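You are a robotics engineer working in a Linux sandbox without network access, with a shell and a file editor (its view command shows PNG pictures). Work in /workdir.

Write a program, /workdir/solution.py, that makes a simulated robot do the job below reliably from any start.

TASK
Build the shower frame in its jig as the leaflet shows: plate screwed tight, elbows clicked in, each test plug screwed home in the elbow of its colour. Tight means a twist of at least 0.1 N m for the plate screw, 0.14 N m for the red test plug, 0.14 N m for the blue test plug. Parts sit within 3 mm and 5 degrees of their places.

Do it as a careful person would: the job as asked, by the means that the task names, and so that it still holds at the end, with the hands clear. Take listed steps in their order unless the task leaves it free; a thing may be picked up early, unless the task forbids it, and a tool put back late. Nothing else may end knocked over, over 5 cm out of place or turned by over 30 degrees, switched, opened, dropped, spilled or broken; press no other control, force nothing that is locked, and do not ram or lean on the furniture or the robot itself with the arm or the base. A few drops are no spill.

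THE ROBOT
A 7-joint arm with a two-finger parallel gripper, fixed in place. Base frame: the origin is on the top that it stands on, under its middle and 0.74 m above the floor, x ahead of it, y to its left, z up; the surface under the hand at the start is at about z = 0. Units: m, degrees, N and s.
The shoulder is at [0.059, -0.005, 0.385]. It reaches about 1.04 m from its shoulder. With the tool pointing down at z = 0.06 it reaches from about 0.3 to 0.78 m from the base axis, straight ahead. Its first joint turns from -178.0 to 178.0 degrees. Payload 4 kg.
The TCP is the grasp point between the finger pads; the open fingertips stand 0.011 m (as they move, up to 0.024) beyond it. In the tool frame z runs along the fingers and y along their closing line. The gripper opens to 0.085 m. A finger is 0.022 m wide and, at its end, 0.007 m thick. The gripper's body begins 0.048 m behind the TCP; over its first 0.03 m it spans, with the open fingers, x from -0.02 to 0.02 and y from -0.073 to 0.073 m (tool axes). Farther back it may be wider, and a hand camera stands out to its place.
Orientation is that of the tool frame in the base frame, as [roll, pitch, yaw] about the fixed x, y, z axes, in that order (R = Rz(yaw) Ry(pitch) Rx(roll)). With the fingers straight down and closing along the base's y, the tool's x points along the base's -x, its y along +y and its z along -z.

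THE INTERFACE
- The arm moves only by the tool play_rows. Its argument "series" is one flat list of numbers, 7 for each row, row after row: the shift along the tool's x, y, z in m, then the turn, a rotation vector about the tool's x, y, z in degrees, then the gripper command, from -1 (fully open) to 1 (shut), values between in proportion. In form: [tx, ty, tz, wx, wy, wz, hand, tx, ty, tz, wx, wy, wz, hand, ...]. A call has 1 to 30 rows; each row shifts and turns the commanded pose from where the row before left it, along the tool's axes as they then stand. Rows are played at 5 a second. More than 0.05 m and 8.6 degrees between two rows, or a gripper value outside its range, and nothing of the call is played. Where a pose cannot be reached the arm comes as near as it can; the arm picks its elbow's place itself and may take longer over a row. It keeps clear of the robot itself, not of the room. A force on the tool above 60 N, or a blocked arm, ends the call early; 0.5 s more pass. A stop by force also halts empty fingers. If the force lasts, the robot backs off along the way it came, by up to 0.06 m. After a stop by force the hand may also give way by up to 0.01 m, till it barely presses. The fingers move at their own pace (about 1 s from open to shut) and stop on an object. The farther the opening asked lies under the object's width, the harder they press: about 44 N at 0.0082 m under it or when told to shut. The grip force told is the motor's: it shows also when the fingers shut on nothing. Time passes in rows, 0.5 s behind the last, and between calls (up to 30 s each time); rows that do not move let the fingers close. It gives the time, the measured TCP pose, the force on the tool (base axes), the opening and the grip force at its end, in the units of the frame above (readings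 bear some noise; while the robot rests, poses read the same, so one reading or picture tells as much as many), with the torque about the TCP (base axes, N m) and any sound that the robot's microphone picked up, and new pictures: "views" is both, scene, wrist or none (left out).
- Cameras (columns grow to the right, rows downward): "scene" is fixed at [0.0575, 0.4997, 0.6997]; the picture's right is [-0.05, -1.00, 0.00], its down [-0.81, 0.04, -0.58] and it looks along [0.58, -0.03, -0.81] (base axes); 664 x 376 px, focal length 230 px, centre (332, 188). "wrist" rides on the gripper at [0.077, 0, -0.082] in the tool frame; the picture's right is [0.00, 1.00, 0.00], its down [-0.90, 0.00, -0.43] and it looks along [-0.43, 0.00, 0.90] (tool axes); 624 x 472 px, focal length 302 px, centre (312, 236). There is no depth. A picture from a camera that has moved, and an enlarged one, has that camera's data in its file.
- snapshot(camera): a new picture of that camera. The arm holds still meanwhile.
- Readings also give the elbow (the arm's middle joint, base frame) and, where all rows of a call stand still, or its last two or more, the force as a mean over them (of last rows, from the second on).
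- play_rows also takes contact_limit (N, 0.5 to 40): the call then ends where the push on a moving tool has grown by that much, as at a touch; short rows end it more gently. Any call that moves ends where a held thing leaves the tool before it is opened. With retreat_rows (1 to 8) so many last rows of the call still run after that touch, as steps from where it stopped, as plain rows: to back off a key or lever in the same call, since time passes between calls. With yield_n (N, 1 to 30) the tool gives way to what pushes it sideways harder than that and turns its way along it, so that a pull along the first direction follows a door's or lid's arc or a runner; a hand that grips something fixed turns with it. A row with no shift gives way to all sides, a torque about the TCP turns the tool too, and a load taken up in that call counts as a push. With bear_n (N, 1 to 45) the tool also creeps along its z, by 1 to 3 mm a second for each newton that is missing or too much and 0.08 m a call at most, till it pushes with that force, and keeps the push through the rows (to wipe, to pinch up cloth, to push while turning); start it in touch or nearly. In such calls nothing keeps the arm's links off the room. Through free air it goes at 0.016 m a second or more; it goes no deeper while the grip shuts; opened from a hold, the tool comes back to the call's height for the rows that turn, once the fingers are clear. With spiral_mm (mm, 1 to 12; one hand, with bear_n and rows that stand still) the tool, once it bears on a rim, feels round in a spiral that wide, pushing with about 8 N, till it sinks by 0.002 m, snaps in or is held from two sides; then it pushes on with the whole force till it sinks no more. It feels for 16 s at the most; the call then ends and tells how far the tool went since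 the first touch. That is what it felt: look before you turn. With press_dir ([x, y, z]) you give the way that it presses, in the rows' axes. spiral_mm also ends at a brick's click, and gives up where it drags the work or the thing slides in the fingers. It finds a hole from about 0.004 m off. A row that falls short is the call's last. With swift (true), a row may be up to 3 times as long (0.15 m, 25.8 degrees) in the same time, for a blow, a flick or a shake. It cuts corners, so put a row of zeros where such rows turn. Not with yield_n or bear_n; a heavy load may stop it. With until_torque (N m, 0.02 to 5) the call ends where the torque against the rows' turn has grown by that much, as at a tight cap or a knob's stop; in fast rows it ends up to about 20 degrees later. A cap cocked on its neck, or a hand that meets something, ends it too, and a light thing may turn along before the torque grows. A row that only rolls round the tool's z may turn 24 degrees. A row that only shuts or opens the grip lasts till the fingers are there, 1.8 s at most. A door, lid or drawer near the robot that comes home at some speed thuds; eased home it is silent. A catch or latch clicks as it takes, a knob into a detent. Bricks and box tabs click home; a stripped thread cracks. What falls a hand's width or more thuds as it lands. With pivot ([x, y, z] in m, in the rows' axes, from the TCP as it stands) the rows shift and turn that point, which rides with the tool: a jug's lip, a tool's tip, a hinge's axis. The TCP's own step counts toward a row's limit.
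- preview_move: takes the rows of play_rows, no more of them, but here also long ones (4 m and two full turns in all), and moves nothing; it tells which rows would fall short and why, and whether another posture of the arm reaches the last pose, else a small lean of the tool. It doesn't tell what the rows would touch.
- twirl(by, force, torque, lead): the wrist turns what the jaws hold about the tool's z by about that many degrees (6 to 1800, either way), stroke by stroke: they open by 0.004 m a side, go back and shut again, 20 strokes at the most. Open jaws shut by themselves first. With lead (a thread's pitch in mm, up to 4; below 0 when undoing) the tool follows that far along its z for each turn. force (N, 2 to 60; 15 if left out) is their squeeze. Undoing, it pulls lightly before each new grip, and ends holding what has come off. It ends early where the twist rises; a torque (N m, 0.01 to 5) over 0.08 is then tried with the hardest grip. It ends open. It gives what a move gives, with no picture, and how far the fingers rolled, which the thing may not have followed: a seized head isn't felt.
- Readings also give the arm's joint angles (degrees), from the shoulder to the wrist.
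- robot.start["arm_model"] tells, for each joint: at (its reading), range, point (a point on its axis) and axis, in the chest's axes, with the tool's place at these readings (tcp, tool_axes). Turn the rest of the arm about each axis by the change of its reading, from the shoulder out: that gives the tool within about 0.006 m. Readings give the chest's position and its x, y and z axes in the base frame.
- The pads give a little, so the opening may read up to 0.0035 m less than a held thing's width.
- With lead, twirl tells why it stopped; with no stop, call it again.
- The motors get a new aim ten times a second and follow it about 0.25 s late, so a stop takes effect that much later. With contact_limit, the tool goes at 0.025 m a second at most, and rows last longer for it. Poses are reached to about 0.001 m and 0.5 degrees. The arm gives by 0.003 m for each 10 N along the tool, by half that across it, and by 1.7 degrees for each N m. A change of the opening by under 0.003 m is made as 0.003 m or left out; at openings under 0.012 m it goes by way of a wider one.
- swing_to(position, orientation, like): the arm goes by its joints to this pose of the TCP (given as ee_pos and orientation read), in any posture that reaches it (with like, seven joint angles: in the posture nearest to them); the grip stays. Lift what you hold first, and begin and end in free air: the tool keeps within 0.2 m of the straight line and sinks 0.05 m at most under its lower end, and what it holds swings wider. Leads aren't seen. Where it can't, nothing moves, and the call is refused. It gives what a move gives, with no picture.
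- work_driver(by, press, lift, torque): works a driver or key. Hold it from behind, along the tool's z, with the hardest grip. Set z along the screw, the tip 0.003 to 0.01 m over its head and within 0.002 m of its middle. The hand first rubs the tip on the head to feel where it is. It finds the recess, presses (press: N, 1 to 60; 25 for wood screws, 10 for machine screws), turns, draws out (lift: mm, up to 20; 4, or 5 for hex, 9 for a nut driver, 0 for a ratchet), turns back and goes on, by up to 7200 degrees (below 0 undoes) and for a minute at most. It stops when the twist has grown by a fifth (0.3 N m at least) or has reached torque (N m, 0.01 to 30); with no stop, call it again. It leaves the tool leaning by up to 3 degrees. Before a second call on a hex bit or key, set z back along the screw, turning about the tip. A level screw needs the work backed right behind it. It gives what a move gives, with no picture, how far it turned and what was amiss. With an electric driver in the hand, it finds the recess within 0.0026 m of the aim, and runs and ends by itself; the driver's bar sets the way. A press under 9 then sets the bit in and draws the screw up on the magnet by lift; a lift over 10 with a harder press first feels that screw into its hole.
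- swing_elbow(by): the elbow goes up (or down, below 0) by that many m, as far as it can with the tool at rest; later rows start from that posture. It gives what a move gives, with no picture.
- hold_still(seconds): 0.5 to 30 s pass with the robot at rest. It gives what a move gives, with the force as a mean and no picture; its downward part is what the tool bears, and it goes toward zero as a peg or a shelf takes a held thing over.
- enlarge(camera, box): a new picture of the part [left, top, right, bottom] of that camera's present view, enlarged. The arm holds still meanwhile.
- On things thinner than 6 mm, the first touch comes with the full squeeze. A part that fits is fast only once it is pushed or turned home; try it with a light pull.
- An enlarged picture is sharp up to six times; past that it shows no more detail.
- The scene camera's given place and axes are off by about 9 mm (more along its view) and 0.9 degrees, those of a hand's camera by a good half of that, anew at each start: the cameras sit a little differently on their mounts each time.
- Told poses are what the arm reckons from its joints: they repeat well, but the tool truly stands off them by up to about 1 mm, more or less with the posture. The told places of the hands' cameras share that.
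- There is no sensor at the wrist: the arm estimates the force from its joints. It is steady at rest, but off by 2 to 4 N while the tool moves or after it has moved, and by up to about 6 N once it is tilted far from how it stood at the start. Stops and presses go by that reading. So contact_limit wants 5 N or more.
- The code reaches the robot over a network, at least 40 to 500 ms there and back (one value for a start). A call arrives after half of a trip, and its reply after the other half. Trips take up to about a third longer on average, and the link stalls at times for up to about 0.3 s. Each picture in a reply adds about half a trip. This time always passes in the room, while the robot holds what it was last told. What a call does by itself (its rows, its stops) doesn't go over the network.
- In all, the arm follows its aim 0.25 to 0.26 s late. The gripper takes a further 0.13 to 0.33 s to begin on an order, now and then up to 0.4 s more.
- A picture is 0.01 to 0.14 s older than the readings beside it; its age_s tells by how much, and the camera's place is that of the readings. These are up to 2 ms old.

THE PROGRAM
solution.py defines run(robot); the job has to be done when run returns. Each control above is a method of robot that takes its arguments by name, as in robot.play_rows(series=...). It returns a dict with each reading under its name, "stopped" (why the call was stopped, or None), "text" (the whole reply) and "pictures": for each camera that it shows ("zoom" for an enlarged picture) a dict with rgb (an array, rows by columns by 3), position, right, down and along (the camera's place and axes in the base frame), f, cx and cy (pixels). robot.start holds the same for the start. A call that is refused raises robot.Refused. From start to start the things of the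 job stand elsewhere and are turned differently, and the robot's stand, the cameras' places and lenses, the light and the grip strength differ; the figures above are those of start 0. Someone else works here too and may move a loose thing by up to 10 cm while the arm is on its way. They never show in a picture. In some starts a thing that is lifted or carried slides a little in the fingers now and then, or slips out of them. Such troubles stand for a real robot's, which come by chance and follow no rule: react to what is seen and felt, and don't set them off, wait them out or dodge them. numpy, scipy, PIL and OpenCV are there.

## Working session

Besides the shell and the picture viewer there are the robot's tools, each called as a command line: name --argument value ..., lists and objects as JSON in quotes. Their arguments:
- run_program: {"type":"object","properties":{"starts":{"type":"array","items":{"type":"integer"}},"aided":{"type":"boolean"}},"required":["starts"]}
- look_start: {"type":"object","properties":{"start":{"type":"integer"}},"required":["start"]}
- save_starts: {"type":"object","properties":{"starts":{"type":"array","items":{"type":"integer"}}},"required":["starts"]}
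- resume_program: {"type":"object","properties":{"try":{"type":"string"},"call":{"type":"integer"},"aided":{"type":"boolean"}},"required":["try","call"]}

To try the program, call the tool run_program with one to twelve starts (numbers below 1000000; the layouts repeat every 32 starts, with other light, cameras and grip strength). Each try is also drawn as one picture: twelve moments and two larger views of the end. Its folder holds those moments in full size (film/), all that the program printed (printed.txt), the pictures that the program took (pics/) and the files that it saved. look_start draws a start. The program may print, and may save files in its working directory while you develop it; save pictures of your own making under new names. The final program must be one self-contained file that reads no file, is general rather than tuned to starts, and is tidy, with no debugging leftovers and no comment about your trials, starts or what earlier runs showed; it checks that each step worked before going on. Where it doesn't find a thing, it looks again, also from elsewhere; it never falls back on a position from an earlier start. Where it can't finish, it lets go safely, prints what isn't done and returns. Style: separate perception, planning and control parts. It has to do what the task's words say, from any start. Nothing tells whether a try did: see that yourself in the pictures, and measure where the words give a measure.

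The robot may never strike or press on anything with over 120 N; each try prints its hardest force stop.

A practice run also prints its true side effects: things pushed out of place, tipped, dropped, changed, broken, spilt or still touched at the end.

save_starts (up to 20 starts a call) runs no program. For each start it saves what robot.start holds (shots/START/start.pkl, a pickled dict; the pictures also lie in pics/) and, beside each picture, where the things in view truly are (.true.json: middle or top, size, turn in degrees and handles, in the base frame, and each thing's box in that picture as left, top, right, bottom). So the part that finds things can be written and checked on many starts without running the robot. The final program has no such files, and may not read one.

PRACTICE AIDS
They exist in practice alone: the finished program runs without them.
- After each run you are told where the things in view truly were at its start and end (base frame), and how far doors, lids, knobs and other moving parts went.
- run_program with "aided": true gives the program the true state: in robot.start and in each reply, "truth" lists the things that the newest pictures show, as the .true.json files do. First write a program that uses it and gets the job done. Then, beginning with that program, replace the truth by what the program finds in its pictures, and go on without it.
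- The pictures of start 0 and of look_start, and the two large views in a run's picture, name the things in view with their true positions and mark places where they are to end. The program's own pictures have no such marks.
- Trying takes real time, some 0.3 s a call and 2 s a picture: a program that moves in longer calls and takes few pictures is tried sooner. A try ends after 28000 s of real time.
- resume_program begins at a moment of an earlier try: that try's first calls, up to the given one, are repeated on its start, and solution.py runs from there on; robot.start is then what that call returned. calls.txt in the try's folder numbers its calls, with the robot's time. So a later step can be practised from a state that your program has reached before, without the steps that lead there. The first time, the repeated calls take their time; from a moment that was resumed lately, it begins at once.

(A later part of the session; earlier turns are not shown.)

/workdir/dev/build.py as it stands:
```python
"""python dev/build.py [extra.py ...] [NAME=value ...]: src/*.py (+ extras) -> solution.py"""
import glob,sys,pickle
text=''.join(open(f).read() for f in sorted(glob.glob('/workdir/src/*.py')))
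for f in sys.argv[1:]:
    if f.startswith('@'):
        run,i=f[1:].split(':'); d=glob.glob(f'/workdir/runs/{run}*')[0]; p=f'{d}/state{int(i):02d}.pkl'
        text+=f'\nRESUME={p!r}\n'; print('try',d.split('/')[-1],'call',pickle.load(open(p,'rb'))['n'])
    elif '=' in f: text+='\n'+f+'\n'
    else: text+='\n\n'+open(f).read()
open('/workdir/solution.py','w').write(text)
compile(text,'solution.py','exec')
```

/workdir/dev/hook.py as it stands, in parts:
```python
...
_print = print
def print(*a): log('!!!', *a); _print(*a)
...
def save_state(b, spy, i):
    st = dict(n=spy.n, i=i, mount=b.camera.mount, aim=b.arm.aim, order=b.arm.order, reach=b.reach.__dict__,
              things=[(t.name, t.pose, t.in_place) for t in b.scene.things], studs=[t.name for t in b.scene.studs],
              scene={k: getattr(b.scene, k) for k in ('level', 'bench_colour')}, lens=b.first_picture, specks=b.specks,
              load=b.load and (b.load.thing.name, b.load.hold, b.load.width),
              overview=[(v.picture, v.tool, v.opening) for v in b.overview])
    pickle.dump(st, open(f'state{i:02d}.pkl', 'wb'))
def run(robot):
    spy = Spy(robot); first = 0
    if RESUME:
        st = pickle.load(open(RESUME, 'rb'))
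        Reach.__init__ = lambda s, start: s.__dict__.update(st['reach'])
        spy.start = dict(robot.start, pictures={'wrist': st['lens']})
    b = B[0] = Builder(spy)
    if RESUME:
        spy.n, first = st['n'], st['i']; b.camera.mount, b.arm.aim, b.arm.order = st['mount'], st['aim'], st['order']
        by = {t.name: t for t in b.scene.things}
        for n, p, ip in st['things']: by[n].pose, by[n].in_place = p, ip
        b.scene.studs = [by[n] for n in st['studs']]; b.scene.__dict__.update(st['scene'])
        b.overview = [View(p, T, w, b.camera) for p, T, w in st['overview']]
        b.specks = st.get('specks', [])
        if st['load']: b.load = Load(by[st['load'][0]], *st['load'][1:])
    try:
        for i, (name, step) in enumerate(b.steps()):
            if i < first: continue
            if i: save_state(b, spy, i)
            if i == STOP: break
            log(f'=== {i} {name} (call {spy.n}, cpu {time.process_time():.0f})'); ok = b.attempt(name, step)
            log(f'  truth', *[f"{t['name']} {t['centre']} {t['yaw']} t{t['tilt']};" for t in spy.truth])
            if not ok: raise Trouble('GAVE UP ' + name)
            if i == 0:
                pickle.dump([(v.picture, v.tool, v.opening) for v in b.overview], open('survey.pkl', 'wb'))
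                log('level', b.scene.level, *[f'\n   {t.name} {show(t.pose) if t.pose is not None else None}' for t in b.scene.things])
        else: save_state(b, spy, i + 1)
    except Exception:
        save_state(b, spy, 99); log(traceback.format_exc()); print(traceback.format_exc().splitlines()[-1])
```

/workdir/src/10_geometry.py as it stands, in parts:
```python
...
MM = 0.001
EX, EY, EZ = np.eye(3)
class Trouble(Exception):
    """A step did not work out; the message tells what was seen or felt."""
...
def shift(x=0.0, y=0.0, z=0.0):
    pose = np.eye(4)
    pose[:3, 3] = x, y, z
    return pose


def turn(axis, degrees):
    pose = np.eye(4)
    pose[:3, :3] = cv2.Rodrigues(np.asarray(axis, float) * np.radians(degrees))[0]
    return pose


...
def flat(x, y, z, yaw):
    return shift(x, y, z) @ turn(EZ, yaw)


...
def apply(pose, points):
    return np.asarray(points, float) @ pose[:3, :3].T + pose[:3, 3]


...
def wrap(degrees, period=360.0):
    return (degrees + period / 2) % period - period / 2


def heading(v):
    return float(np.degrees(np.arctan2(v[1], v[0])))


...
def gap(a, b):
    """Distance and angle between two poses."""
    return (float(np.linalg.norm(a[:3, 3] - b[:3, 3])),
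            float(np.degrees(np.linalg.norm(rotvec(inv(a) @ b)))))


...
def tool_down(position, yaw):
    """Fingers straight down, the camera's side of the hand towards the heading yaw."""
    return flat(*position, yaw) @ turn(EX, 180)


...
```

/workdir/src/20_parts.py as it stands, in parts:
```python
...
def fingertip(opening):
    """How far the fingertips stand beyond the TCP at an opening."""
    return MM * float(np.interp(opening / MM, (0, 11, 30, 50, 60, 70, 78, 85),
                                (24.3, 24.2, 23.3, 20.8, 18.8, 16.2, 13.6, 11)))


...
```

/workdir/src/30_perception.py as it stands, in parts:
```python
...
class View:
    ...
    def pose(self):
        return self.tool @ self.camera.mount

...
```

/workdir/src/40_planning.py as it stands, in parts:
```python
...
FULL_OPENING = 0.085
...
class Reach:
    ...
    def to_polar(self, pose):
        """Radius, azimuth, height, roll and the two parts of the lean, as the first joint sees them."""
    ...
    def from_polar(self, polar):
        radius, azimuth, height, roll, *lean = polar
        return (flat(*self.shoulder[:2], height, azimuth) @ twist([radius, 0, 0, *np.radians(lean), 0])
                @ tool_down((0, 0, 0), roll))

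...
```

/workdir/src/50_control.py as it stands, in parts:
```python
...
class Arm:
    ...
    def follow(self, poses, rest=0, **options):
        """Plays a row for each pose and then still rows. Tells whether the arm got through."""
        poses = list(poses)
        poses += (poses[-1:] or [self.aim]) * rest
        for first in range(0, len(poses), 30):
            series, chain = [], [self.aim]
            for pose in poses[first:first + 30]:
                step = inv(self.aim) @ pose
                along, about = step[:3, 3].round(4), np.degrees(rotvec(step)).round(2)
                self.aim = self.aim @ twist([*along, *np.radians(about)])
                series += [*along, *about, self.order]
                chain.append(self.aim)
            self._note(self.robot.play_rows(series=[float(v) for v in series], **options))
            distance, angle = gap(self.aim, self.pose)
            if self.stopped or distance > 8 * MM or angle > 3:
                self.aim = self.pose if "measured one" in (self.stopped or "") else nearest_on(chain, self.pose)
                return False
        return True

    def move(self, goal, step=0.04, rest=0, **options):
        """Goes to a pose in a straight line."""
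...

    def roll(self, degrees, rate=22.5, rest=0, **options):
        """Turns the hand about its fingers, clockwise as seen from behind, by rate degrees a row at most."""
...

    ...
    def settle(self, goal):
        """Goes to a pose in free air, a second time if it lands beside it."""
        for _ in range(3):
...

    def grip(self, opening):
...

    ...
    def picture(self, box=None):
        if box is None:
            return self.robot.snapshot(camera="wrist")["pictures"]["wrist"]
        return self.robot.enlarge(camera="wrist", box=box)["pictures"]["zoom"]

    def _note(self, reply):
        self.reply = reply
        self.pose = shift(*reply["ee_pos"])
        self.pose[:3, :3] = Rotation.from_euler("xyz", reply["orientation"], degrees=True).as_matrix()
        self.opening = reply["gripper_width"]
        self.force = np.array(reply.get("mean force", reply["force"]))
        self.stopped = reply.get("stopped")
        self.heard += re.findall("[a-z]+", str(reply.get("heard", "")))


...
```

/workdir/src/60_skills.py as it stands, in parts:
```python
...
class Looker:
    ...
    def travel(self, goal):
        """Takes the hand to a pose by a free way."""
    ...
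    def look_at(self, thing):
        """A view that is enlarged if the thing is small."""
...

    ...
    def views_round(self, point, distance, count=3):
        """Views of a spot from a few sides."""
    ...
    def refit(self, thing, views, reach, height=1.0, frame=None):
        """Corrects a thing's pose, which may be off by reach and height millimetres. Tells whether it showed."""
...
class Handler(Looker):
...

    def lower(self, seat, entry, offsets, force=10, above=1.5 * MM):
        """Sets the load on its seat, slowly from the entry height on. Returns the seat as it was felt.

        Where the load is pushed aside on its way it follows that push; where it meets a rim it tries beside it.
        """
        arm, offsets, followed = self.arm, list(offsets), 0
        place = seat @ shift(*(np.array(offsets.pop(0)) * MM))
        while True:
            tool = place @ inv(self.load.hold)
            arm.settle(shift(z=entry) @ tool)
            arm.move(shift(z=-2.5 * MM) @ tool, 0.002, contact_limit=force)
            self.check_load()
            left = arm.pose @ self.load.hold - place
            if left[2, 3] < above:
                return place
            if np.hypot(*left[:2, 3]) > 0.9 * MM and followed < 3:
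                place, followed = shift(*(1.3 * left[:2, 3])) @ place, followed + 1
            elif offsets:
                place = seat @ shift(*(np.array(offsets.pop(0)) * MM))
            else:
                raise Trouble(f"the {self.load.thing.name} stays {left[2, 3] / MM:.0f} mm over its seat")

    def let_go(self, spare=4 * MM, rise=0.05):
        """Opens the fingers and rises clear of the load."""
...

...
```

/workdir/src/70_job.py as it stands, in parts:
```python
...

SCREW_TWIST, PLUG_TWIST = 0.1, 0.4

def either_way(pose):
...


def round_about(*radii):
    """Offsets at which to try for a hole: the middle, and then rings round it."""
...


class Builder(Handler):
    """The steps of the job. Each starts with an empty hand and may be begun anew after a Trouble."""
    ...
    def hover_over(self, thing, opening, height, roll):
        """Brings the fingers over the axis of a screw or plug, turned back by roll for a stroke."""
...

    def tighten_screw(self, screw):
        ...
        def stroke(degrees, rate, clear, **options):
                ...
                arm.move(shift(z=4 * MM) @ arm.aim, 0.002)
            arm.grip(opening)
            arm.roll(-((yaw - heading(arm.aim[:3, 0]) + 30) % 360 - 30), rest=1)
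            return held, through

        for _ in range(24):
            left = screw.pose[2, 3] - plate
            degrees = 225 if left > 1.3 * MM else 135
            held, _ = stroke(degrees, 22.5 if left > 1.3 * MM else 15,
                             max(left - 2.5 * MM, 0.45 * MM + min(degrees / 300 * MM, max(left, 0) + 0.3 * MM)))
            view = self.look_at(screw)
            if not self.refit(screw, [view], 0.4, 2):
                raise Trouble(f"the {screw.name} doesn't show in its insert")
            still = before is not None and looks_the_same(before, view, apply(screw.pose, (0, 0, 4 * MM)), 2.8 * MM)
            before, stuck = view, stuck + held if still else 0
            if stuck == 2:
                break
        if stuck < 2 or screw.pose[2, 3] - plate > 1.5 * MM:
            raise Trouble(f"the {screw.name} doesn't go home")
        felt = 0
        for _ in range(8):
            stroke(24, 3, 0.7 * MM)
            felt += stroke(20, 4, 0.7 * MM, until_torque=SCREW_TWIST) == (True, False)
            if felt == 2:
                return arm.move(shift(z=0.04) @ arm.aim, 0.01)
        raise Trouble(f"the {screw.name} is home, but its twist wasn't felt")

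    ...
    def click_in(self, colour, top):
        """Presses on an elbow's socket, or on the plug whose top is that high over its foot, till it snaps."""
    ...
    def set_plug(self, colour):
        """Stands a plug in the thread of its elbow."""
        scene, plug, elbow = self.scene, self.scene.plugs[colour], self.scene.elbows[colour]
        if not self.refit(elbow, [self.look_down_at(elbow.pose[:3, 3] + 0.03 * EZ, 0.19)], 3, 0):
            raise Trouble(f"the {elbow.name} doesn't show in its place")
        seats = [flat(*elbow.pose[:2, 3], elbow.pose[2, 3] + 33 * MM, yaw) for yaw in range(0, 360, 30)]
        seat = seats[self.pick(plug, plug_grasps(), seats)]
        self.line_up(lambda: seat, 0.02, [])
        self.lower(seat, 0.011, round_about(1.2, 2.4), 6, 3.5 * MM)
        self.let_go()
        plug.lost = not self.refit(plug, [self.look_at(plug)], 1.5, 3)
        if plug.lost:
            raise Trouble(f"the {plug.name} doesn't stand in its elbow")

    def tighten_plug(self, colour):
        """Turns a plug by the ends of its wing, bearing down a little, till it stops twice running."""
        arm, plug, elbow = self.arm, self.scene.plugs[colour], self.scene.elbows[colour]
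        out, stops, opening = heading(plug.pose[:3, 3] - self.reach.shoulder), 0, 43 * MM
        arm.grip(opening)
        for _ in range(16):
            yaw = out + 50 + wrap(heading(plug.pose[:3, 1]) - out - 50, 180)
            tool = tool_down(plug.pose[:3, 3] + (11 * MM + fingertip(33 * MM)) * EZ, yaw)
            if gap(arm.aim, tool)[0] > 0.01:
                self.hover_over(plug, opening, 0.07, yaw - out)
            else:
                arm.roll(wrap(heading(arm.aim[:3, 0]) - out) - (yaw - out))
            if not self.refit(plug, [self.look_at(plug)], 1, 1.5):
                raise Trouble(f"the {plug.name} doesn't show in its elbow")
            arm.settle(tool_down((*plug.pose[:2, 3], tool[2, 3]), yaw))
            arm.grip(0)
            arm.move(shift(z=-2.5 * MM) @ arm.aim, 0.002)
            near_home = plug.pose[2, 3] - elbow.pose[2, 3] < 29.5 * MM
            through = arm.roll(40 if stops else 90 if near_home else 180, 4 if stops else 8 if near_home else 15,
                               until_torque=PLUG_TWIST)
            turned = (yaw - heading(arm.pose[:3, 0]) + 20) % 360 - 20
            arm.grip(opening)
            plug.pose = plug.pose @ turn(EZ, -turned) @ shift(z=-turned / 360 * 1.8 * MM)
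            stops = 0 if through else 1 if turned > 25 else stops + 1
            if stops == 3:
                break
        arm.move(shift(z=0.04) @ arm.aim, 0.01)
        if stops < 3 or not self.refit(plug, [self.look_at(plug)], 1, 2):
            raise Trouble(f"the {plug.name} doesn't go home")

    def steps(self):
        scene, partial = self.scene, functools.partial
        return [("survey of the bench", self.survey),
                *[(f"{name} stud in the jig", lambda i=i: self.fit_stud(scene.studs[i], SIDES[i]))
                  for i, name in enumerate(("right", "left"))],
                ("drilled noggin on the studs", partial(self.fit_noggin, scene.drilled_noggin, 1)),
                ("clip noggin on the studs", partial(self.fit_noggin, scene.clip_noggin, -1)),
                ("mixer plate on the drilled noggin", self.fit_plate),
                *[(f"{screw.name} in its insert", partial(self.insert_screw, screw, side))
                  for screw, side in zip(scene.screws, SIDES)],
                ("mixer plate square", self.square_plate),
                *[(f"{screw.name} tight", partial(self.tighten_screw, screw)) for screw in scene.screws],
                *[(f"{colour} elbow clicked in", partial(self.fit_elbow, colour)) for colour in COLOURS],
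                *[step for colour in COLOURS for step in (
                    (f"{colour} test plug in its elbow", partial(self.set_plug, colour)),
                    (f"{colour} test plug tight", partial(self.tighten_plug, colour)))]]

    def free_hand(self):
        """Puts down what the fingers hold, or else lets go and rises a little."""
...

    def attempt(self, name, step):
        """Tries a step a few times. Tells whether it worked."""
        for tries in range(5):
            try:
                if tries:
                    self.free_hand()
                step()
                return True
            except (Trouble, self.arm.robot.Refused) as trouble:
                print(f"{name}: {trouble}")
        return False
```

```bash
cd /workdir && python - <<'E'
p='src/70_job.py'; s=open(p).read()
def sub(a,b,new):
    global s
    i=s.index(a); j=s.index(b,i); s=s[:i]+new+s[j:]
s=s.replace("SCREW_TWIST, PLUG_TWIST = 0.1, 0.4","SCREW_TWIST, PLUG_TWIST = 0.1, 0.3")
s=s.replace('''            held, _ = stroke(degrees, 22.5 if left > 1.3 * MM else 15,
                             max(left - 2.5 * MM, 0.45 * MM + min(degrees / 300 * MM, max(left, 0) + 0.3 * MM)))
''','''            clear = max(left - 2.5 * MM, 0.45 * MM + min(degrees / 300 * MM, max(left, 0) + 0.3 * MM))
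            held, _ = stroke(degrees, 22.5 if left > 1.3 * MM else 15, 0.2 * MM if stuck else clear)
''')
s=s.replace("stroke(24, 3, 0.7 * MM)","stroke(24, 3, 0)").replace("stroke(20, 4, 0.7 * MM, until","stroke(20, 4, 0.2 * MM, until")
sub("        self.lower(seat, 0.011, round_about(1.2, 2.4)","        plug.lost =",'''        self.lower(shift(z=2.5 * MM) @ seat, 9 * MM, round_about(1.2, 2.4), 6, 2.5 * MM, 0)
        self.let_go()
        plug.pose = seat
''')
sub("    def tighten_plug","    def steps",'''    def tighten_plug(self, colour):
        """Turns a plug with the fingers loose round its wing, like a spanner, till it stops twice running."""
        arm, plug, elbow = self.arm, self.scene.plugs[colour], self.scene.elbows[colour]
        out, stops, opening = heading(plug.pose[:3, 3] - self.reach.shoulder), 0, 13.5 * MM
        for _ in range(14):
            self.hover_over(plug, opening, 0.07, 50 + wrap(heading(plug.pose[:3, 0]) - out - 50, 180))
            if not self.refit(plug, [self.look_at(plug)], 1.5, 1.5):
                raise Trouble(f"the {plug.name} doesn't show in its elbow")
            left = plug.pose[2, 3] - elbow.pose[2, 3] - 27.5 * MM
            if stops >= 2 and left < 1.5 * MM:
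                return self.secure(colour)
            yaw = heading(arm.aim[:3, 0]) + wrap(heading(plug.pose[:3, 0]) - heading(arm.aim[:3, 0]), 180)
            tool = tool_down(plug.pose[:3, 3] + (20 * MM + fingertip(opening)) * EZ, yaw)
            arm.settle(shift(z=0.02) @ tool)
            if not arm.move(tool, 0.005, contact_limit=6):
                raise Trouble(f"the fingers don't get down round the {plug.name}")
            through = arm.roll(30 if stops else min(190, wrap(yaw - out) + 130),
                               3 if stops else 6.5 if left < 1.8 * MM else 15, until_torque=PLUG_TWIST)
            turned = max(0, (yaw - heading(arm.pose[:3, 0]) + 20) % 360 - 30)
            arm.roll(-10)
            arm.move(shift(z=0.025) @ arm.aim, 0.01)
            plug.pose = plug.pose @ turn(EZ, -turned) @ shift(z=-turned / 360 * 1.8 * MM)
            stops = 0 if through else stops + 1
        raise Trouble(f"the {plug.name} doesn't go home")

    def secure(self, colour):
        """Presses an elbow in again, by its plug, if it was last heard to pop out."""
        if [sound for sound in self.arm.heard if sound in ("pop", "snap")][-1:] == ["pop"]:
            self.click_in(colour, self.scene.plugs[colour].pose[2, 3] + 37 * MM - self.scene.elbows[colour].pose[2, 3])

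    def inspect(self):
        """Measures the finished frame against the jig."""
        scene = self.scene
        places = [(scene.studs[0], 0, -135, 15, 0), (scene.studs[1], 0, 135, 15, 0),
                  (scene.drilled_noggin, 60, 0, 46, 90), (scene.clip_noggin, -60, 0, 46, 90), (scene.plate, 60, 0, 78, 90),
                  (scene.elbows["red"], 60, 75, 81, 0), (scene.elbows["blue"], 60, -75, 81, 0)]
        self.arm.grip(FULL_OPENING)
        views = self.views_round(apply(scene.jig.pose, (0, 0, 0.06)), 0.33)
        self.refit(scene.jig, views, 1.5, 0)
        for thing, x, y, z, yaw in places:
            seen = self.refit(thing, views, 4, 0)
            distance, angle = min((gap(thing.pose, place) for place in either_way(scene.jig.pose @ flat(x * MM, y * MM, z * MM, yaw))),
                                  key=lambda both: both[1])
            if not seen or distance > 3 * MM or angle > 5:
                print(f"the {thing.name} isn't seen in its place" + f": {distance / MM:.1f} mm, {angle:.1f} degrees off" * seen)

''')
s=s.replace('''(f"{colour} test plug tight", partial(self.tighten_plug, colour)))]]''','''(f"{colour} test plug tight", partial(self.tighten_plug, colour)))],
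                ("inspection of the frame", self.inspect)]''')
s+='''

def run(robot):
    builder = Builder(robot)
    steps = builder.steps()
    while steps and builder.attempt(*steps[0]):
        steps.pop(0)
    builder.attempt("hand clear", builder.withdraw)
    print("not done: " + "; ".join(name for name, _ in steps) if steps else "the shower frame is built")
'''
s=s.replace('''    def attempt(self''','''    def withdraw(self):
        self.free_hand()
        self.arm.grip(FULL_OPENING)
        self.travel(self.reach.from_polar([0.36, self.reach.to_polar(self.arm.aim)[1], 0.33, 0, 0, 0]))

    def attempt(self''')
open(p,'w').write(s)
p='src/60_skills.py'; s=open(p).read()
s=s.replace("def lower(self, seat, entry, offsets, force=10, above=1.5 * MM):","def lower(self, seat, entry, offsets, force=10, above=1.5 * MM, beyond=2.5 * MM):").replace("arm.move(shift(z=-2.5 * MM) @ tool, 0.002, contact_limit=force)","arm.move(shift(z=-beyond) @ tool, 0.002, contact_limit=force)")
open(p,'w').write(s)
p='src/50_control.py'; s=open(p).read()
sub("        if box is None:","    def _note",'''        reply = self.robot.snapshot(camera="wrist") if box is None else self.robot.enlarge(camera="wrist", box=box)
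        self._listen(reply)
        return reply["pictures"]["wrist" if box is None else "zoom"]

    def _listen(self, reply):
        self.heard += re.findall("[a-z]+", str(reply.get("heard", "")))

''')
s=s.replace('''        self.stopped = reply.get("stopped")
        self.heard += re.findall("[a-z]+", str(reply.get("heard", "")))''','''        self.stopped = reply.get("stopped")
        self._listen(reply)''')
open(p,'w').write(s)
p='dev/hook.py'; s=open(p).read()
s=s.replace("        else: save_state(b, spy, i + 1)\n","        else: save_state(b, spy, i + 1); b.withdraw(); _print('BUILT')\n")
open(p,'w').write(s)
E
python dev/build.py dev/hook.py; df -h /workdir | tail -1; du -sh runs
```

```text
/dev/vda        252G  3.5G   78G   5% /
2.1G	runs
```

run_program --starts '[100,101,102,103,104,105,106,107,108,109,110,111]' --aided true

```text
start 100: the program ran to its end; ended at 546 s after 266 calls; force stops 0; side effects: none; picture: runs/033_start100/film.png
truly, at the start (base frame, m): housed stud middle [0.399, 0.658, 0.032], turned -158.0 degrees; housed stud middle [0.351, -0.085, 0.032], turned 1.0 degrees; drilled noggin middle [0.326, 0.534, 0.016], turned -7.0 degrees; clip noggin middle [0.272, 0.404, 0.029], turned -9.0 degrees; mixer plate middle [0.466, 0.215, 0.01], turned -88.0 degrees; plate screw middle [0.513, 0.081, 0.004], turned -117.0 degrees; red elbow tail middle [0.237, -0.203, 0.02], turned -91.0 degrees; red test plug middle [0.47, -0.175, 0.019], turned 33.0 degrees; blue elbow tail middle [0.269, -0.145, 0.02], turned -90.0 degrees; blue test plug middle [0.554, -0.167, 0.019], turned -8.0 degrees; leaflet middle [0.634, 0.165, 0.133], turned -90.0 degrees
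truly, at the end (base frame, m): housed stud middle [0.296, 0.301, 0.047], turned -180.0 degrees; housed stud middle [0.296, 0.031, 0.047], turned 0.0 degrees; drilled noggin middle [0.357, 0.165, 0.062], turned 90.0 degrees; clip noggin middle [0.236, 0.165, 0.075], turned 90.0 degrees; mixer plate middle [0.356, 0.165, 0.088], turned -90.0 degrees; plate screw middle [0.513, 0.081, 0.004], turned -117.0 degrees; red elbow tail middle [0.237, -0.203, 0.02], turned -91.0 degrees; red test plug middle [0.47, -0.175, 0.019], turned 33.0 degrees; plate screw middle [0.503, -0.322, 0.004], turned -91.0 degrees; blue elbow tail middle [0.269, -0.145, 0.02], turned -90.0 degrees; blue test plug middle [0.554, -0.167, 0.019], turned -8.0 degrees; leaflet middle [0.634, 0.165, 0.133], turned -90.0 degrees; orange screwdriver middle [0.288, -0.307, 0.015], turned -23.0 degrees
first plate screw in its insert: found no free way for the hand
first plate screw in its insert: found no free way for the hand
first plate screw in its insert: found no free way for the hand
first plate screw in its insert: found no free way for the hand
first plate screw in its insert: found no free way for the hand
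<run_path>.Trouble: GAVE UP first plate screw in its insert

start 101: the program ran to its end; ended at 1457 s after 730 calls; force stops 0; side effects: sf cold plug is still touched; picture: runs/033_start101/film.png
truly, at the start (base frame, m): housed stud middle [0.229, 0.558, 0.032], turned -3.0 degrees; housed stud middle [0.279, -0.06, 0.032], turned 8.0 degrees; drilled noggin middle [0.32, 0.489, 0.016], turned 0.0 degrees; clip noggin middle [0.333, 0.419, 0.029], turned -2.0 degrees; mixer plate middle [0.458, 0.26, 0.01], turned -91.0 degrees; plate screw middle [0.524, -0.158, 0.004], turned 86.0 degrees; red elbow tail middle [0.24, -0.224, 0.02], turned -93.0 degrees; red test plug middle [0.512, -0.036, 0.019], turned -117.0 degrees; plate screw middle [0.468, 0.108, 0.004], turned 69.0 degrees; blue elbow tail middle [0.238, -0.153, 0.02], turned -97.0 degrees; blue test plug middle [0.46, -0.174, 0.019], turned -132.0 degrees; leaflet middle [0.623, 0.242, 0.133], turned -91.0 degrees
truly, at the end (base frame, m): housed stud middle [0.296, 0.3, 0.047], turned 0.0 degrees; housed stud middle [0.296, 0.029, 0.047], turned 0.0 degrees; drilled noggin middle [0.356, 0.164, 0.062], turned 90.0 degrees; clip noggin middle [0.236, 0.165, 0.075], turned 90.0 degrees; mixer plate middle [0.357, 0.166, 0.087], turned -91.0 degrees; plate screw middle [0.356, 0.139, 0.075], turned -91.0 degrees; red elbow tail middle [0.285, 0.237, 0.107], turned -93.0 degrees; red test plug middle [0.362, 0.234, 0.143], turned 176.0 degrees; plate screw middle [0.356, 0.189, 0.075], turned -62.0 degrees; blue elbow tail middle [0.283, 0.089, 0.116], turned -92.0 degrees; blue test plug middle [0.358, 0.087, 0.157], turned 177.0 degrees; leaflet middle [0.623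, 0.242, 0.133], turned -91.0 degrees; orange screwdriver middle [0.392, -0.322, 0.015], turned -10.0 degrees
blue test plug tight: the blue test plug doesn't show in its elbow
blue test plug tight: the blue test plug doesn't show in its elbow
blue test plug tight: the blue test plug doesn't show in its elbow
blue test plug tight: the blue test plug doesn't show in its elbow
blue test plug tight: the blue test plug doesn't show in its elbow
<run_path>.Trouble: GAVE UP blue test plug tight

start 102: the program ran to its end; ended at 330 s after 165 calls; force stops 0; side effects: none; picture: runs/033_start102/film.png
truly, at the start (base frame, m): housed stud middle [0.394, 0.716, 0.032], turned -165.0 degrees; housed stud middle [0.294, 0.045, 0.032], turned 9.0 degrees; drilled noggin middle [0.236, 0.588, 0.016], turned -2.0 degrees; clip noggin middle [0.298, 0.502, 0.029], turned 4.0 degrees; mixer plate middle [0.465, 0.316, 0.01], turned -97.0 degrees; plate screw middle [0.488, 0.067, 0.004], turned -137.0 degrees; red elbow tail middle [0.278, -0.116, 0.02], turned -85.0 degrees; red test plug middle [0.507, -0.017, 0.019], turned 117.0 degrees; plate screw middle [0.436, -0.008, 0.004], turned -107.0 degrees; blue elbow tail middle [0.258, -0.036, 0.02], turned -86.0 degrees; blue test plug middle [0.531, -0.124, 0.019], turned 49.0 degrees; leaflet middle [0.63, 0.309, 0.133], turned -89.0 degrees
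truly, at the end (base frame, m): housed stud middle [0.296, 0.401, 0.047], turned 180.0 degrees; housed stud middle [0.296, 0.131, 0.047], turned 0.0 degrees; drilled noggin middle [0.356, 0.266, 0.062], turned 90.0 degrees; clip noggin middle [0.237, 0.266, 0.075], turned 90.0 degrees; mixer plate middle [0.465, 0.316, 0.01], turned -97.0 degrees; red elbow tail middle [0.278, -0.116, 0.02], turned -85.0 degrees; red test plug middle [0.507, -0.017, 0.019], turned 117.0 degrees; blue elbow tail middle [0.258, -0.036, 0.02], turned -86.0 degrees; blue test plug middle [0.531, -0.124, 0.019], turned 49.0 degrees; leaflet middle [0.63, 0.309, 0.133], turned -89.0 degrees
mixer plate on the drilled noggin: the fingers met something on their way down to the mixer plate
mixer plate on the drilled noggin: the fingers met something on their way down to the mixer plate
mixer plate on the drilled noggin: the fingers met something on their way down to the mixer plate
mixer plate on the drilled noggin: the fingers met something on their way down to the mixer plate
mixer plate on the drilled noggin: the fingers met something on their way down to the mixer plate
<run_path>.Trouble: GAVE UP mixer plate on the drilled noggin

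start 103: the program ran to its end; ended at 1585 s after 739 calls; force stops 0; side effects: none; picture: runs/033_start103/film.png
truly, at the start (base frame, m): housed stud middle [0.323, 0.635, 0.032], turned 166.0 degrees; housed stud middle [0.269, -0.065, 0.032], turned 2.0 degrees; drilled noggin middle [0.418, 0.497, 0.016], turned 0.0 degrees; clip noggin middle [0.257, 0.393, 0.029], turned -178.0 degrees; mixer plate middle [0.488, 0.269, 0.01], turned -89.0 degrees; plate screw middle [0.506, -0.235, 0.004], turned -133.0 degrees; red elbow tail middle [0.21, -0.199, 0.02], turned -89.0 degrees; red test plug middle [0.486, -0.137, 0.019], turned -127.0 degrees; plate screw middle [0.417, -0.04, 0.004], turned -42.0 degrees; blue elbow tail middle [0.275, -0.126, 0.02], turned -90.0 degrees; blue test plug middle [0.489, -0.073, 0.019], turned 99.0 degrees; leaflet middle [0.634, 0.165, 0.133], turned -90.0 degrees
truly, at the end (base frame, m): housed stud middle [0.296, 0.301, 0.047], turned 180.0 degrees; housed stud middle [0.295, 0.031, 0.047], turned 0.0 degrees; drilled noggin middle [0.356, 0.165, 0.062], turned 90.0 degrees; clip noggin middle [0.236, 0.166, 0.075], turned -90.0 degrees; mixer plate middle [0.355, 0.165, 0.087], turned -91.0 degrees; plate screw middle [0.356, 0.19, 0.075], turned 59.0 degrees; red elbow tail middle [0.279, 0.24, 0.102], turned -92.0 degrees; red test plug middle [0.359, 0.238, 0.132], turned 178.0 degrees; plate screw middle [0.355, 0.14, 0.075], turned 24.0 degrees; blue elbow tail middle [0.273, 0.091, 0.101], turned -90.0 degrees; blue test plug middle [0.354, 0.09, 0.129], turned 120.0 degrees; leaflet middle [0.634, 0.165, 0.133], turned -90.0 degrees
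red elbow clicked in: the red elbow has left the fingers
the red elbow isn't seen in its place: 6.1 mm, 1.7 degrees off
BUILT

start 104: the program ran to its end; ended at 787 s after 333 calls; force stops 0; side effects: none; picture: runs/033_start104/film.png
truly, at the start (base frame, m): housed stud middle [0.251, 0.676, 0.032], turned 154.0 degrees; housed stud middle [0.356, -0.07, 0.032], turned -8.0 degrees; drilled noggin middle [0.348, 0.516, 0.016], turned -3.0 degrees; clip noggin middle [0.321, 0.407, 0.029], turned -5.0 degrees; mixer plate middle [0.487, 0.21, 0.01], turned -85.0 degrees; plate screw middle [0.453, 0.03, 0.004], turned -8.0 degrees; red elbow tail middle [0.167, -0.221, 0.02], turned -89.0 degrees; red test plug middle [0.463, -0.18, 0.019], turned 136.0 degrees; plate screw middle [0.543, -0.098, 0.004], turned -116.0 degrees; blue elbow tail middle [0.237, -0.154, 0.02], turned -89.0 degrees; blue test plug middle [0.396, -0.153, 0.019], turned 71.0 degrees; leaflet middle [0.634, 0.165, 0.133], turned -90.0 degrees
truly, at the end (base frame, m): housed stud middle [0.296, 0.301, 0.047], turned 0.0 degrees; housed stud middle [0.296, 0.031, 0.047], turned 0.0 degrees; drilled noggin middle [0.356, 0.166, 0.062], turned 90.0 degrees; clip noggin middle [0.236, 0.166, 0.075], turned -90.0 degrees; mixer plate middle [0.357, 0.166, 0.088], turned -90.0 degrees; plate screw middle [0.453, 0.03, 0.004], turned -8.0 degrees; red elbow tail middle [0.167, -0.221, 0.02], turned -89.0 degrees; red test plug middle [0.463, -0.18, 0.019], turned 136.0 degrees; blue elbow tail middle [0.237, -0.154, 0.02], turned -89.0 degrees; blue test plug middle [0.396, -0.153, 0.019], turned 71.0 degrees; leaflet middle [0.634, 0.165, 0.133], turned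 -90.0 degrees; orange screwdriver middle [0.266, -0.314, 0.015], turned 14.0 degrees
second plate screw in its insert: found no way to take the second plate screw
second plate screw in its insert: found no way to take the second plate screw
second plate screw in its insert: found no way to take the second plate screw
second plate screw in its insert: found no way to take the second plate screw
second plate screw in its insert: found no way to take the second plate screw
<run_path>.Trouble: GAVE UP second plate screw in its insert

start 105: the program ran to its end; ended at 660 s after 271 calls; force stops 0; side effects: pressed on wall left with the arm or base; picture: runs/033_start105/film.png
truly, at the start (base frame, m): housed stud middle [0.309, 0.768, 0.032], turned 14.0 degrees; housed stud middle [0.31, 0.039, 0.032], turned -7.0 degrees; drilled noggin middle [0.262, 0.58, 0.016], turned 2.0 degrees; clip noggin middle [0.23, 0.488, 0.029], turned -5.0 degrees; mixer plate middle [0.461, 0.352, 0.01], turned -84.0 degrees; plate screw middle [0.452, 0.082, 0.004], turned -44.0 degrees; red elbow tail middle [0.428, -0.194, 0.02], turned -1.0 degrees; red test plug middle [0.535, -0.154, 0.019], turned -150.0 degrees; plate screw middle [0.46, -0.051, 0.004], turned -43.0 degrees; blue elbow tail middle [0.286, -0.078, 0.02], turned -116.0 degrees; blue test plug middle [0.551, -0.04, 0.019], turned -99.0 degrees; leaflet middle [0.621, 0.277, 0.133], turned -88.0 degrees
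truly, at the end (base frame, m): housed stud middle [0.296, 0.401, 0.047], turned 0.0 degrees; housed stud middle [0.296, 0.131, 0.047], turned 0.0 degrees; drilled noggin middle [0.356, 0.266, 0.062], turned 90.0 degrees; clip noggin middle [0.236, 0.266, 0.075], turned 90.0 degrees; mixer plate middle [0.356, 0.266, 0.088], turned -90.0 degrees; red elbow tail middle [0.428, -0.194, 0.02], turned -1.0 degrees; red test plug middle [0.535, -0.154, 0.019], turned -150.0 degrees; plate screw middle [0.404, -0.329, 0.004], turned 40.0 degrees; blue elbow tail middle [0.286, -0.078, 0.02], turned -116.0 degrees; blue test plug middle [0.551, -0.04, 0.019], turned -99.0 degrees; orange screwdriver middle [0.284, -0.205, 0.015], turned -7.0 degrees
drilled noggin on the studs: the drilled noggin has left the fingers
first plate screw in its insert: found no way to take the first plate screw
first plate screw in its insert: the fingers met something on their way down to the first plate screw
first plate screw in its insert: found no free way for the hand
first plate screw in its insert: the arm didn't get through: stopped in row 5: the arm was blocked (upper arm on something outside); the commanded pose is now the measured one
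first plate screw in its insert: the arm didn't get through: stopped in row 1: the arm was blocked (upper arm on something outside); the commanded pose is now the measured one
<run_path>.Trouble: GAVE UP first plate screw in its insert

start 106: the program ran to its end; ended at 700 s after 317 calls; force stops 0; side effects: none; picture: runs/033_start106/film.png
truly, at the start (base frame, m): housed stud middle [0.092, 0.612, 0.032], turned 11.0 degrees; housed stud middle [0.26, -0.081, 0.032], turned 2.0 degrees; drilled noggin middle [0.389, 0.489, 0.016], turned 4.0 degrees; clip noggin middle [0.258, 0.401, 0.029], turned 179.0 degrees; mixer plate middle [0.454, 0.236, 0.01], turned -87.0 degrees; plate screw middle [0.406, -0.024, 0.004], turned 28.0 degrees; red elbow tail middle [0.203, -0.216, 0.02], turned -97.0 degrees; red test plug middle [0.585, -0.189, 0.019], turned -97.0 degrees; plate screw middle [0.489, -0.038, 0.004], turned 68.0 degrees; blue elbow tail middle [0.27, -0.145, 0.02], turned -88.0 degrees; blue test plug middle [0.52, -0.277, 0.019], turned 61.0 degrees; leaflet middle [0.616, 0.195, 0.133], turned -91.0 degrees
truly, at the end (base frame, m): housed stud middle [0.296, 0.301, 0.047], turned 0.0 degrees; housed stud middle [0.296, 0.031, 0.047], turned 0.0 degrees; drilled noggin middle [0.356, 0.166, 0.062], turned 90.0 degrees; clip noggin middle [0.236, 0.166, 0.075], turned -90.0 degrees; mixer plate middle [0.356, 0.167, 0.088], turned -90.0 degrees; plate screw middle [0.406, -0.024, 0.004], turned 28.0 degrees; red elbow tail middle [0.203, -0.216, 0.02], turned -97.0 degrees; red test plug middle [0.585, -0.189, 0.019], turned -97.0 degrees; blue elbow tail middle [0.27, -0.145, 0.02], turned -88.0 degrees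; blue test plug middle [0.52, -0.277, 0.019], turned 61.0 degrees; leaflet middle [0.616, 0.195, 0.133], turned -91.0 degrees; orange screwdriver middle [0.224, -0.319, 0.015], turned 14.0 degrees
second plate screw in its insert: found no way to take the second plate screw
second plate screw in its insert: found no way to take the second plate screw
second plate screw in its insert: found no way to take the second plate screw
second plate screw in its insert: found no way to take the second plate screw
second plate screw in its insert: found no way to take the second plate screw
<run_path>.Trouble: GAVE UP second plate screw in its insert

start 107: the program ran to its end; ended at 1570 s after 762 calls; force stops 0; side effects: none; picture: runs/033_start107/film.png
truly, at the start (base frame, m): housed stud middle [0.374, 0.642, 0.032], turned -135.0 degrees; housed stud middle [0.304, -0.069, 0.032], turned -9.0 degrees; drilled noggin middle [0.354, 0.503, 0.016], turned 1.0 degrees; clip noggin middle [0.337, 0.42, 0.029], turned -1.0 degrees; mixer plate middle [0.49, 0.264, 0.01], turned -93.0 degrees; red elbow tail middle [0.248, -0.214, 0.02], turned -82.0 degrees; red test plug middle [0.465, -0.048, 0.019], turned 5.0 degrees; blue elbow tail middle [0.269, -0.145, 0.02], turned -90.0 degrees; blue test plug middle [0.509, -0.166, 0.019], turned 93.0 degrees; leaflet middle [0.637, 0.224, 0.133], turned -90.0 degrees
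truly, at the end (base frame, m): housed stud middle [0.296, 0.299, 0.047], turned 180.0 degrees; housed stud middle [0.296, 0.029, 0.047], turned 0.0 degrees; drilled noggin middle [0.356, 0.164, 0.062], turned 90.0 degrees; clip noggin middle [0.236, 0.164, 0.075], turned 90.0 degrees; mixer plate middle [0.357, 0.164, 0.087], turned -90.0 degrees; plate screw middle [0.356, 0.189, 0.075], turned 24.0 degrees; red elbow tail middle [0.277, 0.239, 0.102], turned -91.0 degrees; red test plug middle [0.358, 0.241, 0.13], turned -1.0 degrees; plate screw middle [0.356, 0.139, 0.075], turned 26.0 degrees; blue elbow tail middle [0.275, 0.089, 0.101], turned -90.0 degrees; blue test plug middle [0.356, 0.089, 0.129], turned 120.0 degrees; leaflet middle [0.637, 0.224, 0.133], turned -90.0 degrees
blue elbow clicked in: the blue elbow has left the fingers
the red elbow isn't seen in its place: 4.9 mm, 1.1 degrees off
BUILT

start 108: the simulator could not run this start; take another

start 109: the simulator could not run this start; take another

start 110: the simulator could not run this start; take another

start 111: the program ran to its end; ended at 1531 s after 760 calls; force stops 0; side effects: none; picture: runs/033_start111/film.png
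truly, at the start (base frame, m): housed stud middle [0.213, 0.549, 0.032], turned -112.0 degrees; housed stud middle [0.232, -0.177, 0.032], turned 0.0 degrees; drilled noggin middle [0.303, 0.389, 0.016], turned 0.0 degrees; clip noggin middle [0.314, 0.298, 0.029], turned -4.0 degrees; mixer plate middle [0.475, 0.113, 0.01], turned -93.0 degrees; red elbow tail middle [0.236, -0.323, 0.02], turned -84.0 degrees; red test plug middle [0.447, -0.16, 0.019], turned -159.0 degrees; plate screw middle [0.396, -0.167, 0.004], turned 10.0 degrees; blue elbow tail middle [0.258, -0.248, 0.02], turned -85.0 degrees; blue test plug middle [0.496, -0.236, 0.019], turned -150.0 degrees; leaflet middle [0.624, 0.077, 0.133], turned -92.0 degrees
truly, at the end (base frame, m): housed stud middle [0.296, 0.201, 0.047], turned 180.0 degrees; housed stud middle [0.295, -0.069, 0.047], turned 0.0 degrees; drilled noggin middle [0.355, 0.066, 0.062], turned 90.0 degrees; clip noggin middle [0.235, 0.066, 0.075], turned -90.0 degrees; mixer plate middle [0.356, 0.067, 0.088], turned -90.0 degrees; plate screw middle [0.355, 0.091, 0.075], turned -88.0 degrees; red elbow tail middle [0.275, 0.141, 0.101], turned -90.0 degrees; red test plug middle [0.356, 0.142, 0.129], turned 180.0 degrees; plate screw middle [0.355, 0.041, 0.075], turned -90.0 degrees; blue elbow tail middle [0.274, -0.009, 0.101], turned -90.0 degrees; blue test plug middle [0.355, -0.008, 0.129], turned -180.0 degrees; leaflet middle [0.624, 0.077, 0.133], turned -92.0 degrees
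clip noggin on the studs: the clip noggin stays 18 mm over its seat
BUILT
```

```bash
cd /workdir; ls runs | grep 033; for r in 101 103 107 111; do echo "## $r"; grep -h "===\|heard\|!!!" runs/033_start$r/log.txt | sed -n '/=== 11/,$p' | sed 's/ T\[.*ez[0-9.]*//; s/play_rows/p/; s/stopped in.*//; s/, /,/g' | cut -c1-150; done; grep -ho " g[0-9]* " runs/033_start101/log.txt | sort | uniq -c | sort -rn | head -3; for r in 100 102 103 104 105 106 107 111; do grep -ho " g[3-9][0-9] " runs/033_start$r/log.txt | sort | uniq -c | sort -rn | head -1; done
```

```text
033_start100
033_start101
033_start102
033_start103
033_start104
033_start105
033_start106
033_start107
033_start108
033_start109
033_start110
033_start111
## 101
=== 11 red elbow clicked in (call 495,cpu 72)
  #524 p 7 {'bear_n': 25} t1034.3 [359.0,241.7,144.5] [180.0,-0.1,39.2] F[-4.7,-3.9,24.7] heard: snap
=== 12 blue elbow clicked in (call 526,cpu 73)
  #556 p 7 {'bear_n': 45} t1100.0 [356.6,91.3,144.4] [-179.9,0.0,17.3] F[-5.2,-4.6,45.1] heard: snap
=== 13 red test plug in its elbow (call 558,cpu 75)
=== 14 red test plug tight (call 578,cpu 75)
  #636 p 5  t1270.0 [358.9,242.7,177.9] [-179.9,0.1,174.7] F[-0.8,-1.2,-0.9] heard: pop
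=== 15 blue test plug in its elbow (call 643,cpu 77)
=== 16 blue test plug tight (call 663,cpu 77)
  #713 p 5  t1434.0 [354.5,89.9,167.8] [180.0,0.2,-4.7] F[0.6,0.2,-2.2] heard: pop 
!!! blue test plug tight: the blue test plug doesn't show in its elbow
!!! blue test plug tight: the blue test plug doesn't show in its elbow
!!! blue test plug tight: the blue test plug doesn't show in its elbow
!!! blue test plug tight: the blue test plug doesn't show in its elbow
!!! blue test plug tight: the blue test plug doesn't show in its elbow
!!! <run_path>.Trouble: GAVE UP blue test plug tight
## 103
=== 11 red elbow clicked in (call 470,cpu 74)
!!! red elbow clicked in: the red elbow has left the fingers
  #533 p 7 {'bear_n': 35} t1128.5 [356.2,240.7,145.0] [179.7,-0.2,39.1] F[-6.4,-5.2,35.7] heard: snap
=== 12 blue elbow clicked in (call 535,cpu 78)
  #564 p 7 {'bear_n': 35} t1196.1 [355.2,90.1,144.3] [179.9,-0.3,16.9] F[-3.5,-3.6,34.6] heard: snap
=== 13 red test plug in its elbow (call 566,cpu 79)
=== 14 red test plug tight (call 586,cpu 80)
  #638 p 5  t1358.4 [355.3,240.4,178.1] [-179.8,0.1,-3.2] F[-0.8,-0.9,-1.3] heard: pop
=== 15 blue test plug in its elbow (call 656,cpu 81)
=== 16 blue test plug tight (call 677,cpu 82)
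=== 17 inspection of the frame (call 731,cpu 83)
!!! the red elbow isn't seen in its place: 6.1 mm,1.7 degrees off
## 107
=== 11 red elbow clicked in (call 468,cpu 69)
  #499 p 7 {'bear_n': 45} t1017.6 [358.4,238.5,144.5] [179.8,-0.1,38.8] F[-3.7,-6.1,42.6] heard: snap
=== 12 blue elbow clicked in (call 501,cpu 70)
!!! blue elbow clicked in: the blue elbow has left the fingers
  #561 p 7 {'bear_n': 25} t1135.8 [356.0,89.8,145.0] [-179.8,0.0,16.9] F[-4.5,-0.2,24.7] heard: snap
=== 13 red test plug in its elbow (call 563,cpu 73)
=== 14 red test plug tight (call 583,cpu 74)
  #634 p 5  t1288.5 [356.2,239.5,171.9] [179.9,-0.1,-4.1] F[0.9,2.2,-0.7] heard: pop 
=== 15 blue test plug in its elbow (call 654,cpu 75)
=== 16 blue test plug tight (call 699,cpu 78)
=== 17 inspection of the frame (call 754,cpu 79)
!!! the red elbow isn't seen in its place: 4.9 mm,1.1 degrees off
## 111
=== 11 red elbow clicked in (call 523,cpu 78)
  #553 p 7 {'bear_n': 35} t1118.3 [356.1,142.7,145.2] [-179.9,-0.2,25.8] F[-2.3,-2.9,33.8] heard: snap
=== 12 blue elbow clicked in (call 555,cpu 79)
  #585 p 7 {'bear_n': 35} t1182.3 [355.0,-8.3,145.1] [180.0,-0.4,-1.6] F[-0.2,-1.2,34.7] heard: snap
=== 13 red test plug in its elbow (call 587,cpu 81)
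=== 14 red test plug tight (call 607,cpu 82)
=== 15 blue test plug in its elbow (call 668,cpu 83)
=== 16 blue test plug tight (call 690,cpu 84)
=== 17 inspection of the frame (call 752,cpu 85)
    380  g0 
     96  g56 
     28  g55 
     21  g66 
     19  g59 
    115  g50 
     20  g54 
     16  g57 
     19  g50 
    104  g54 
    116  g48 
```

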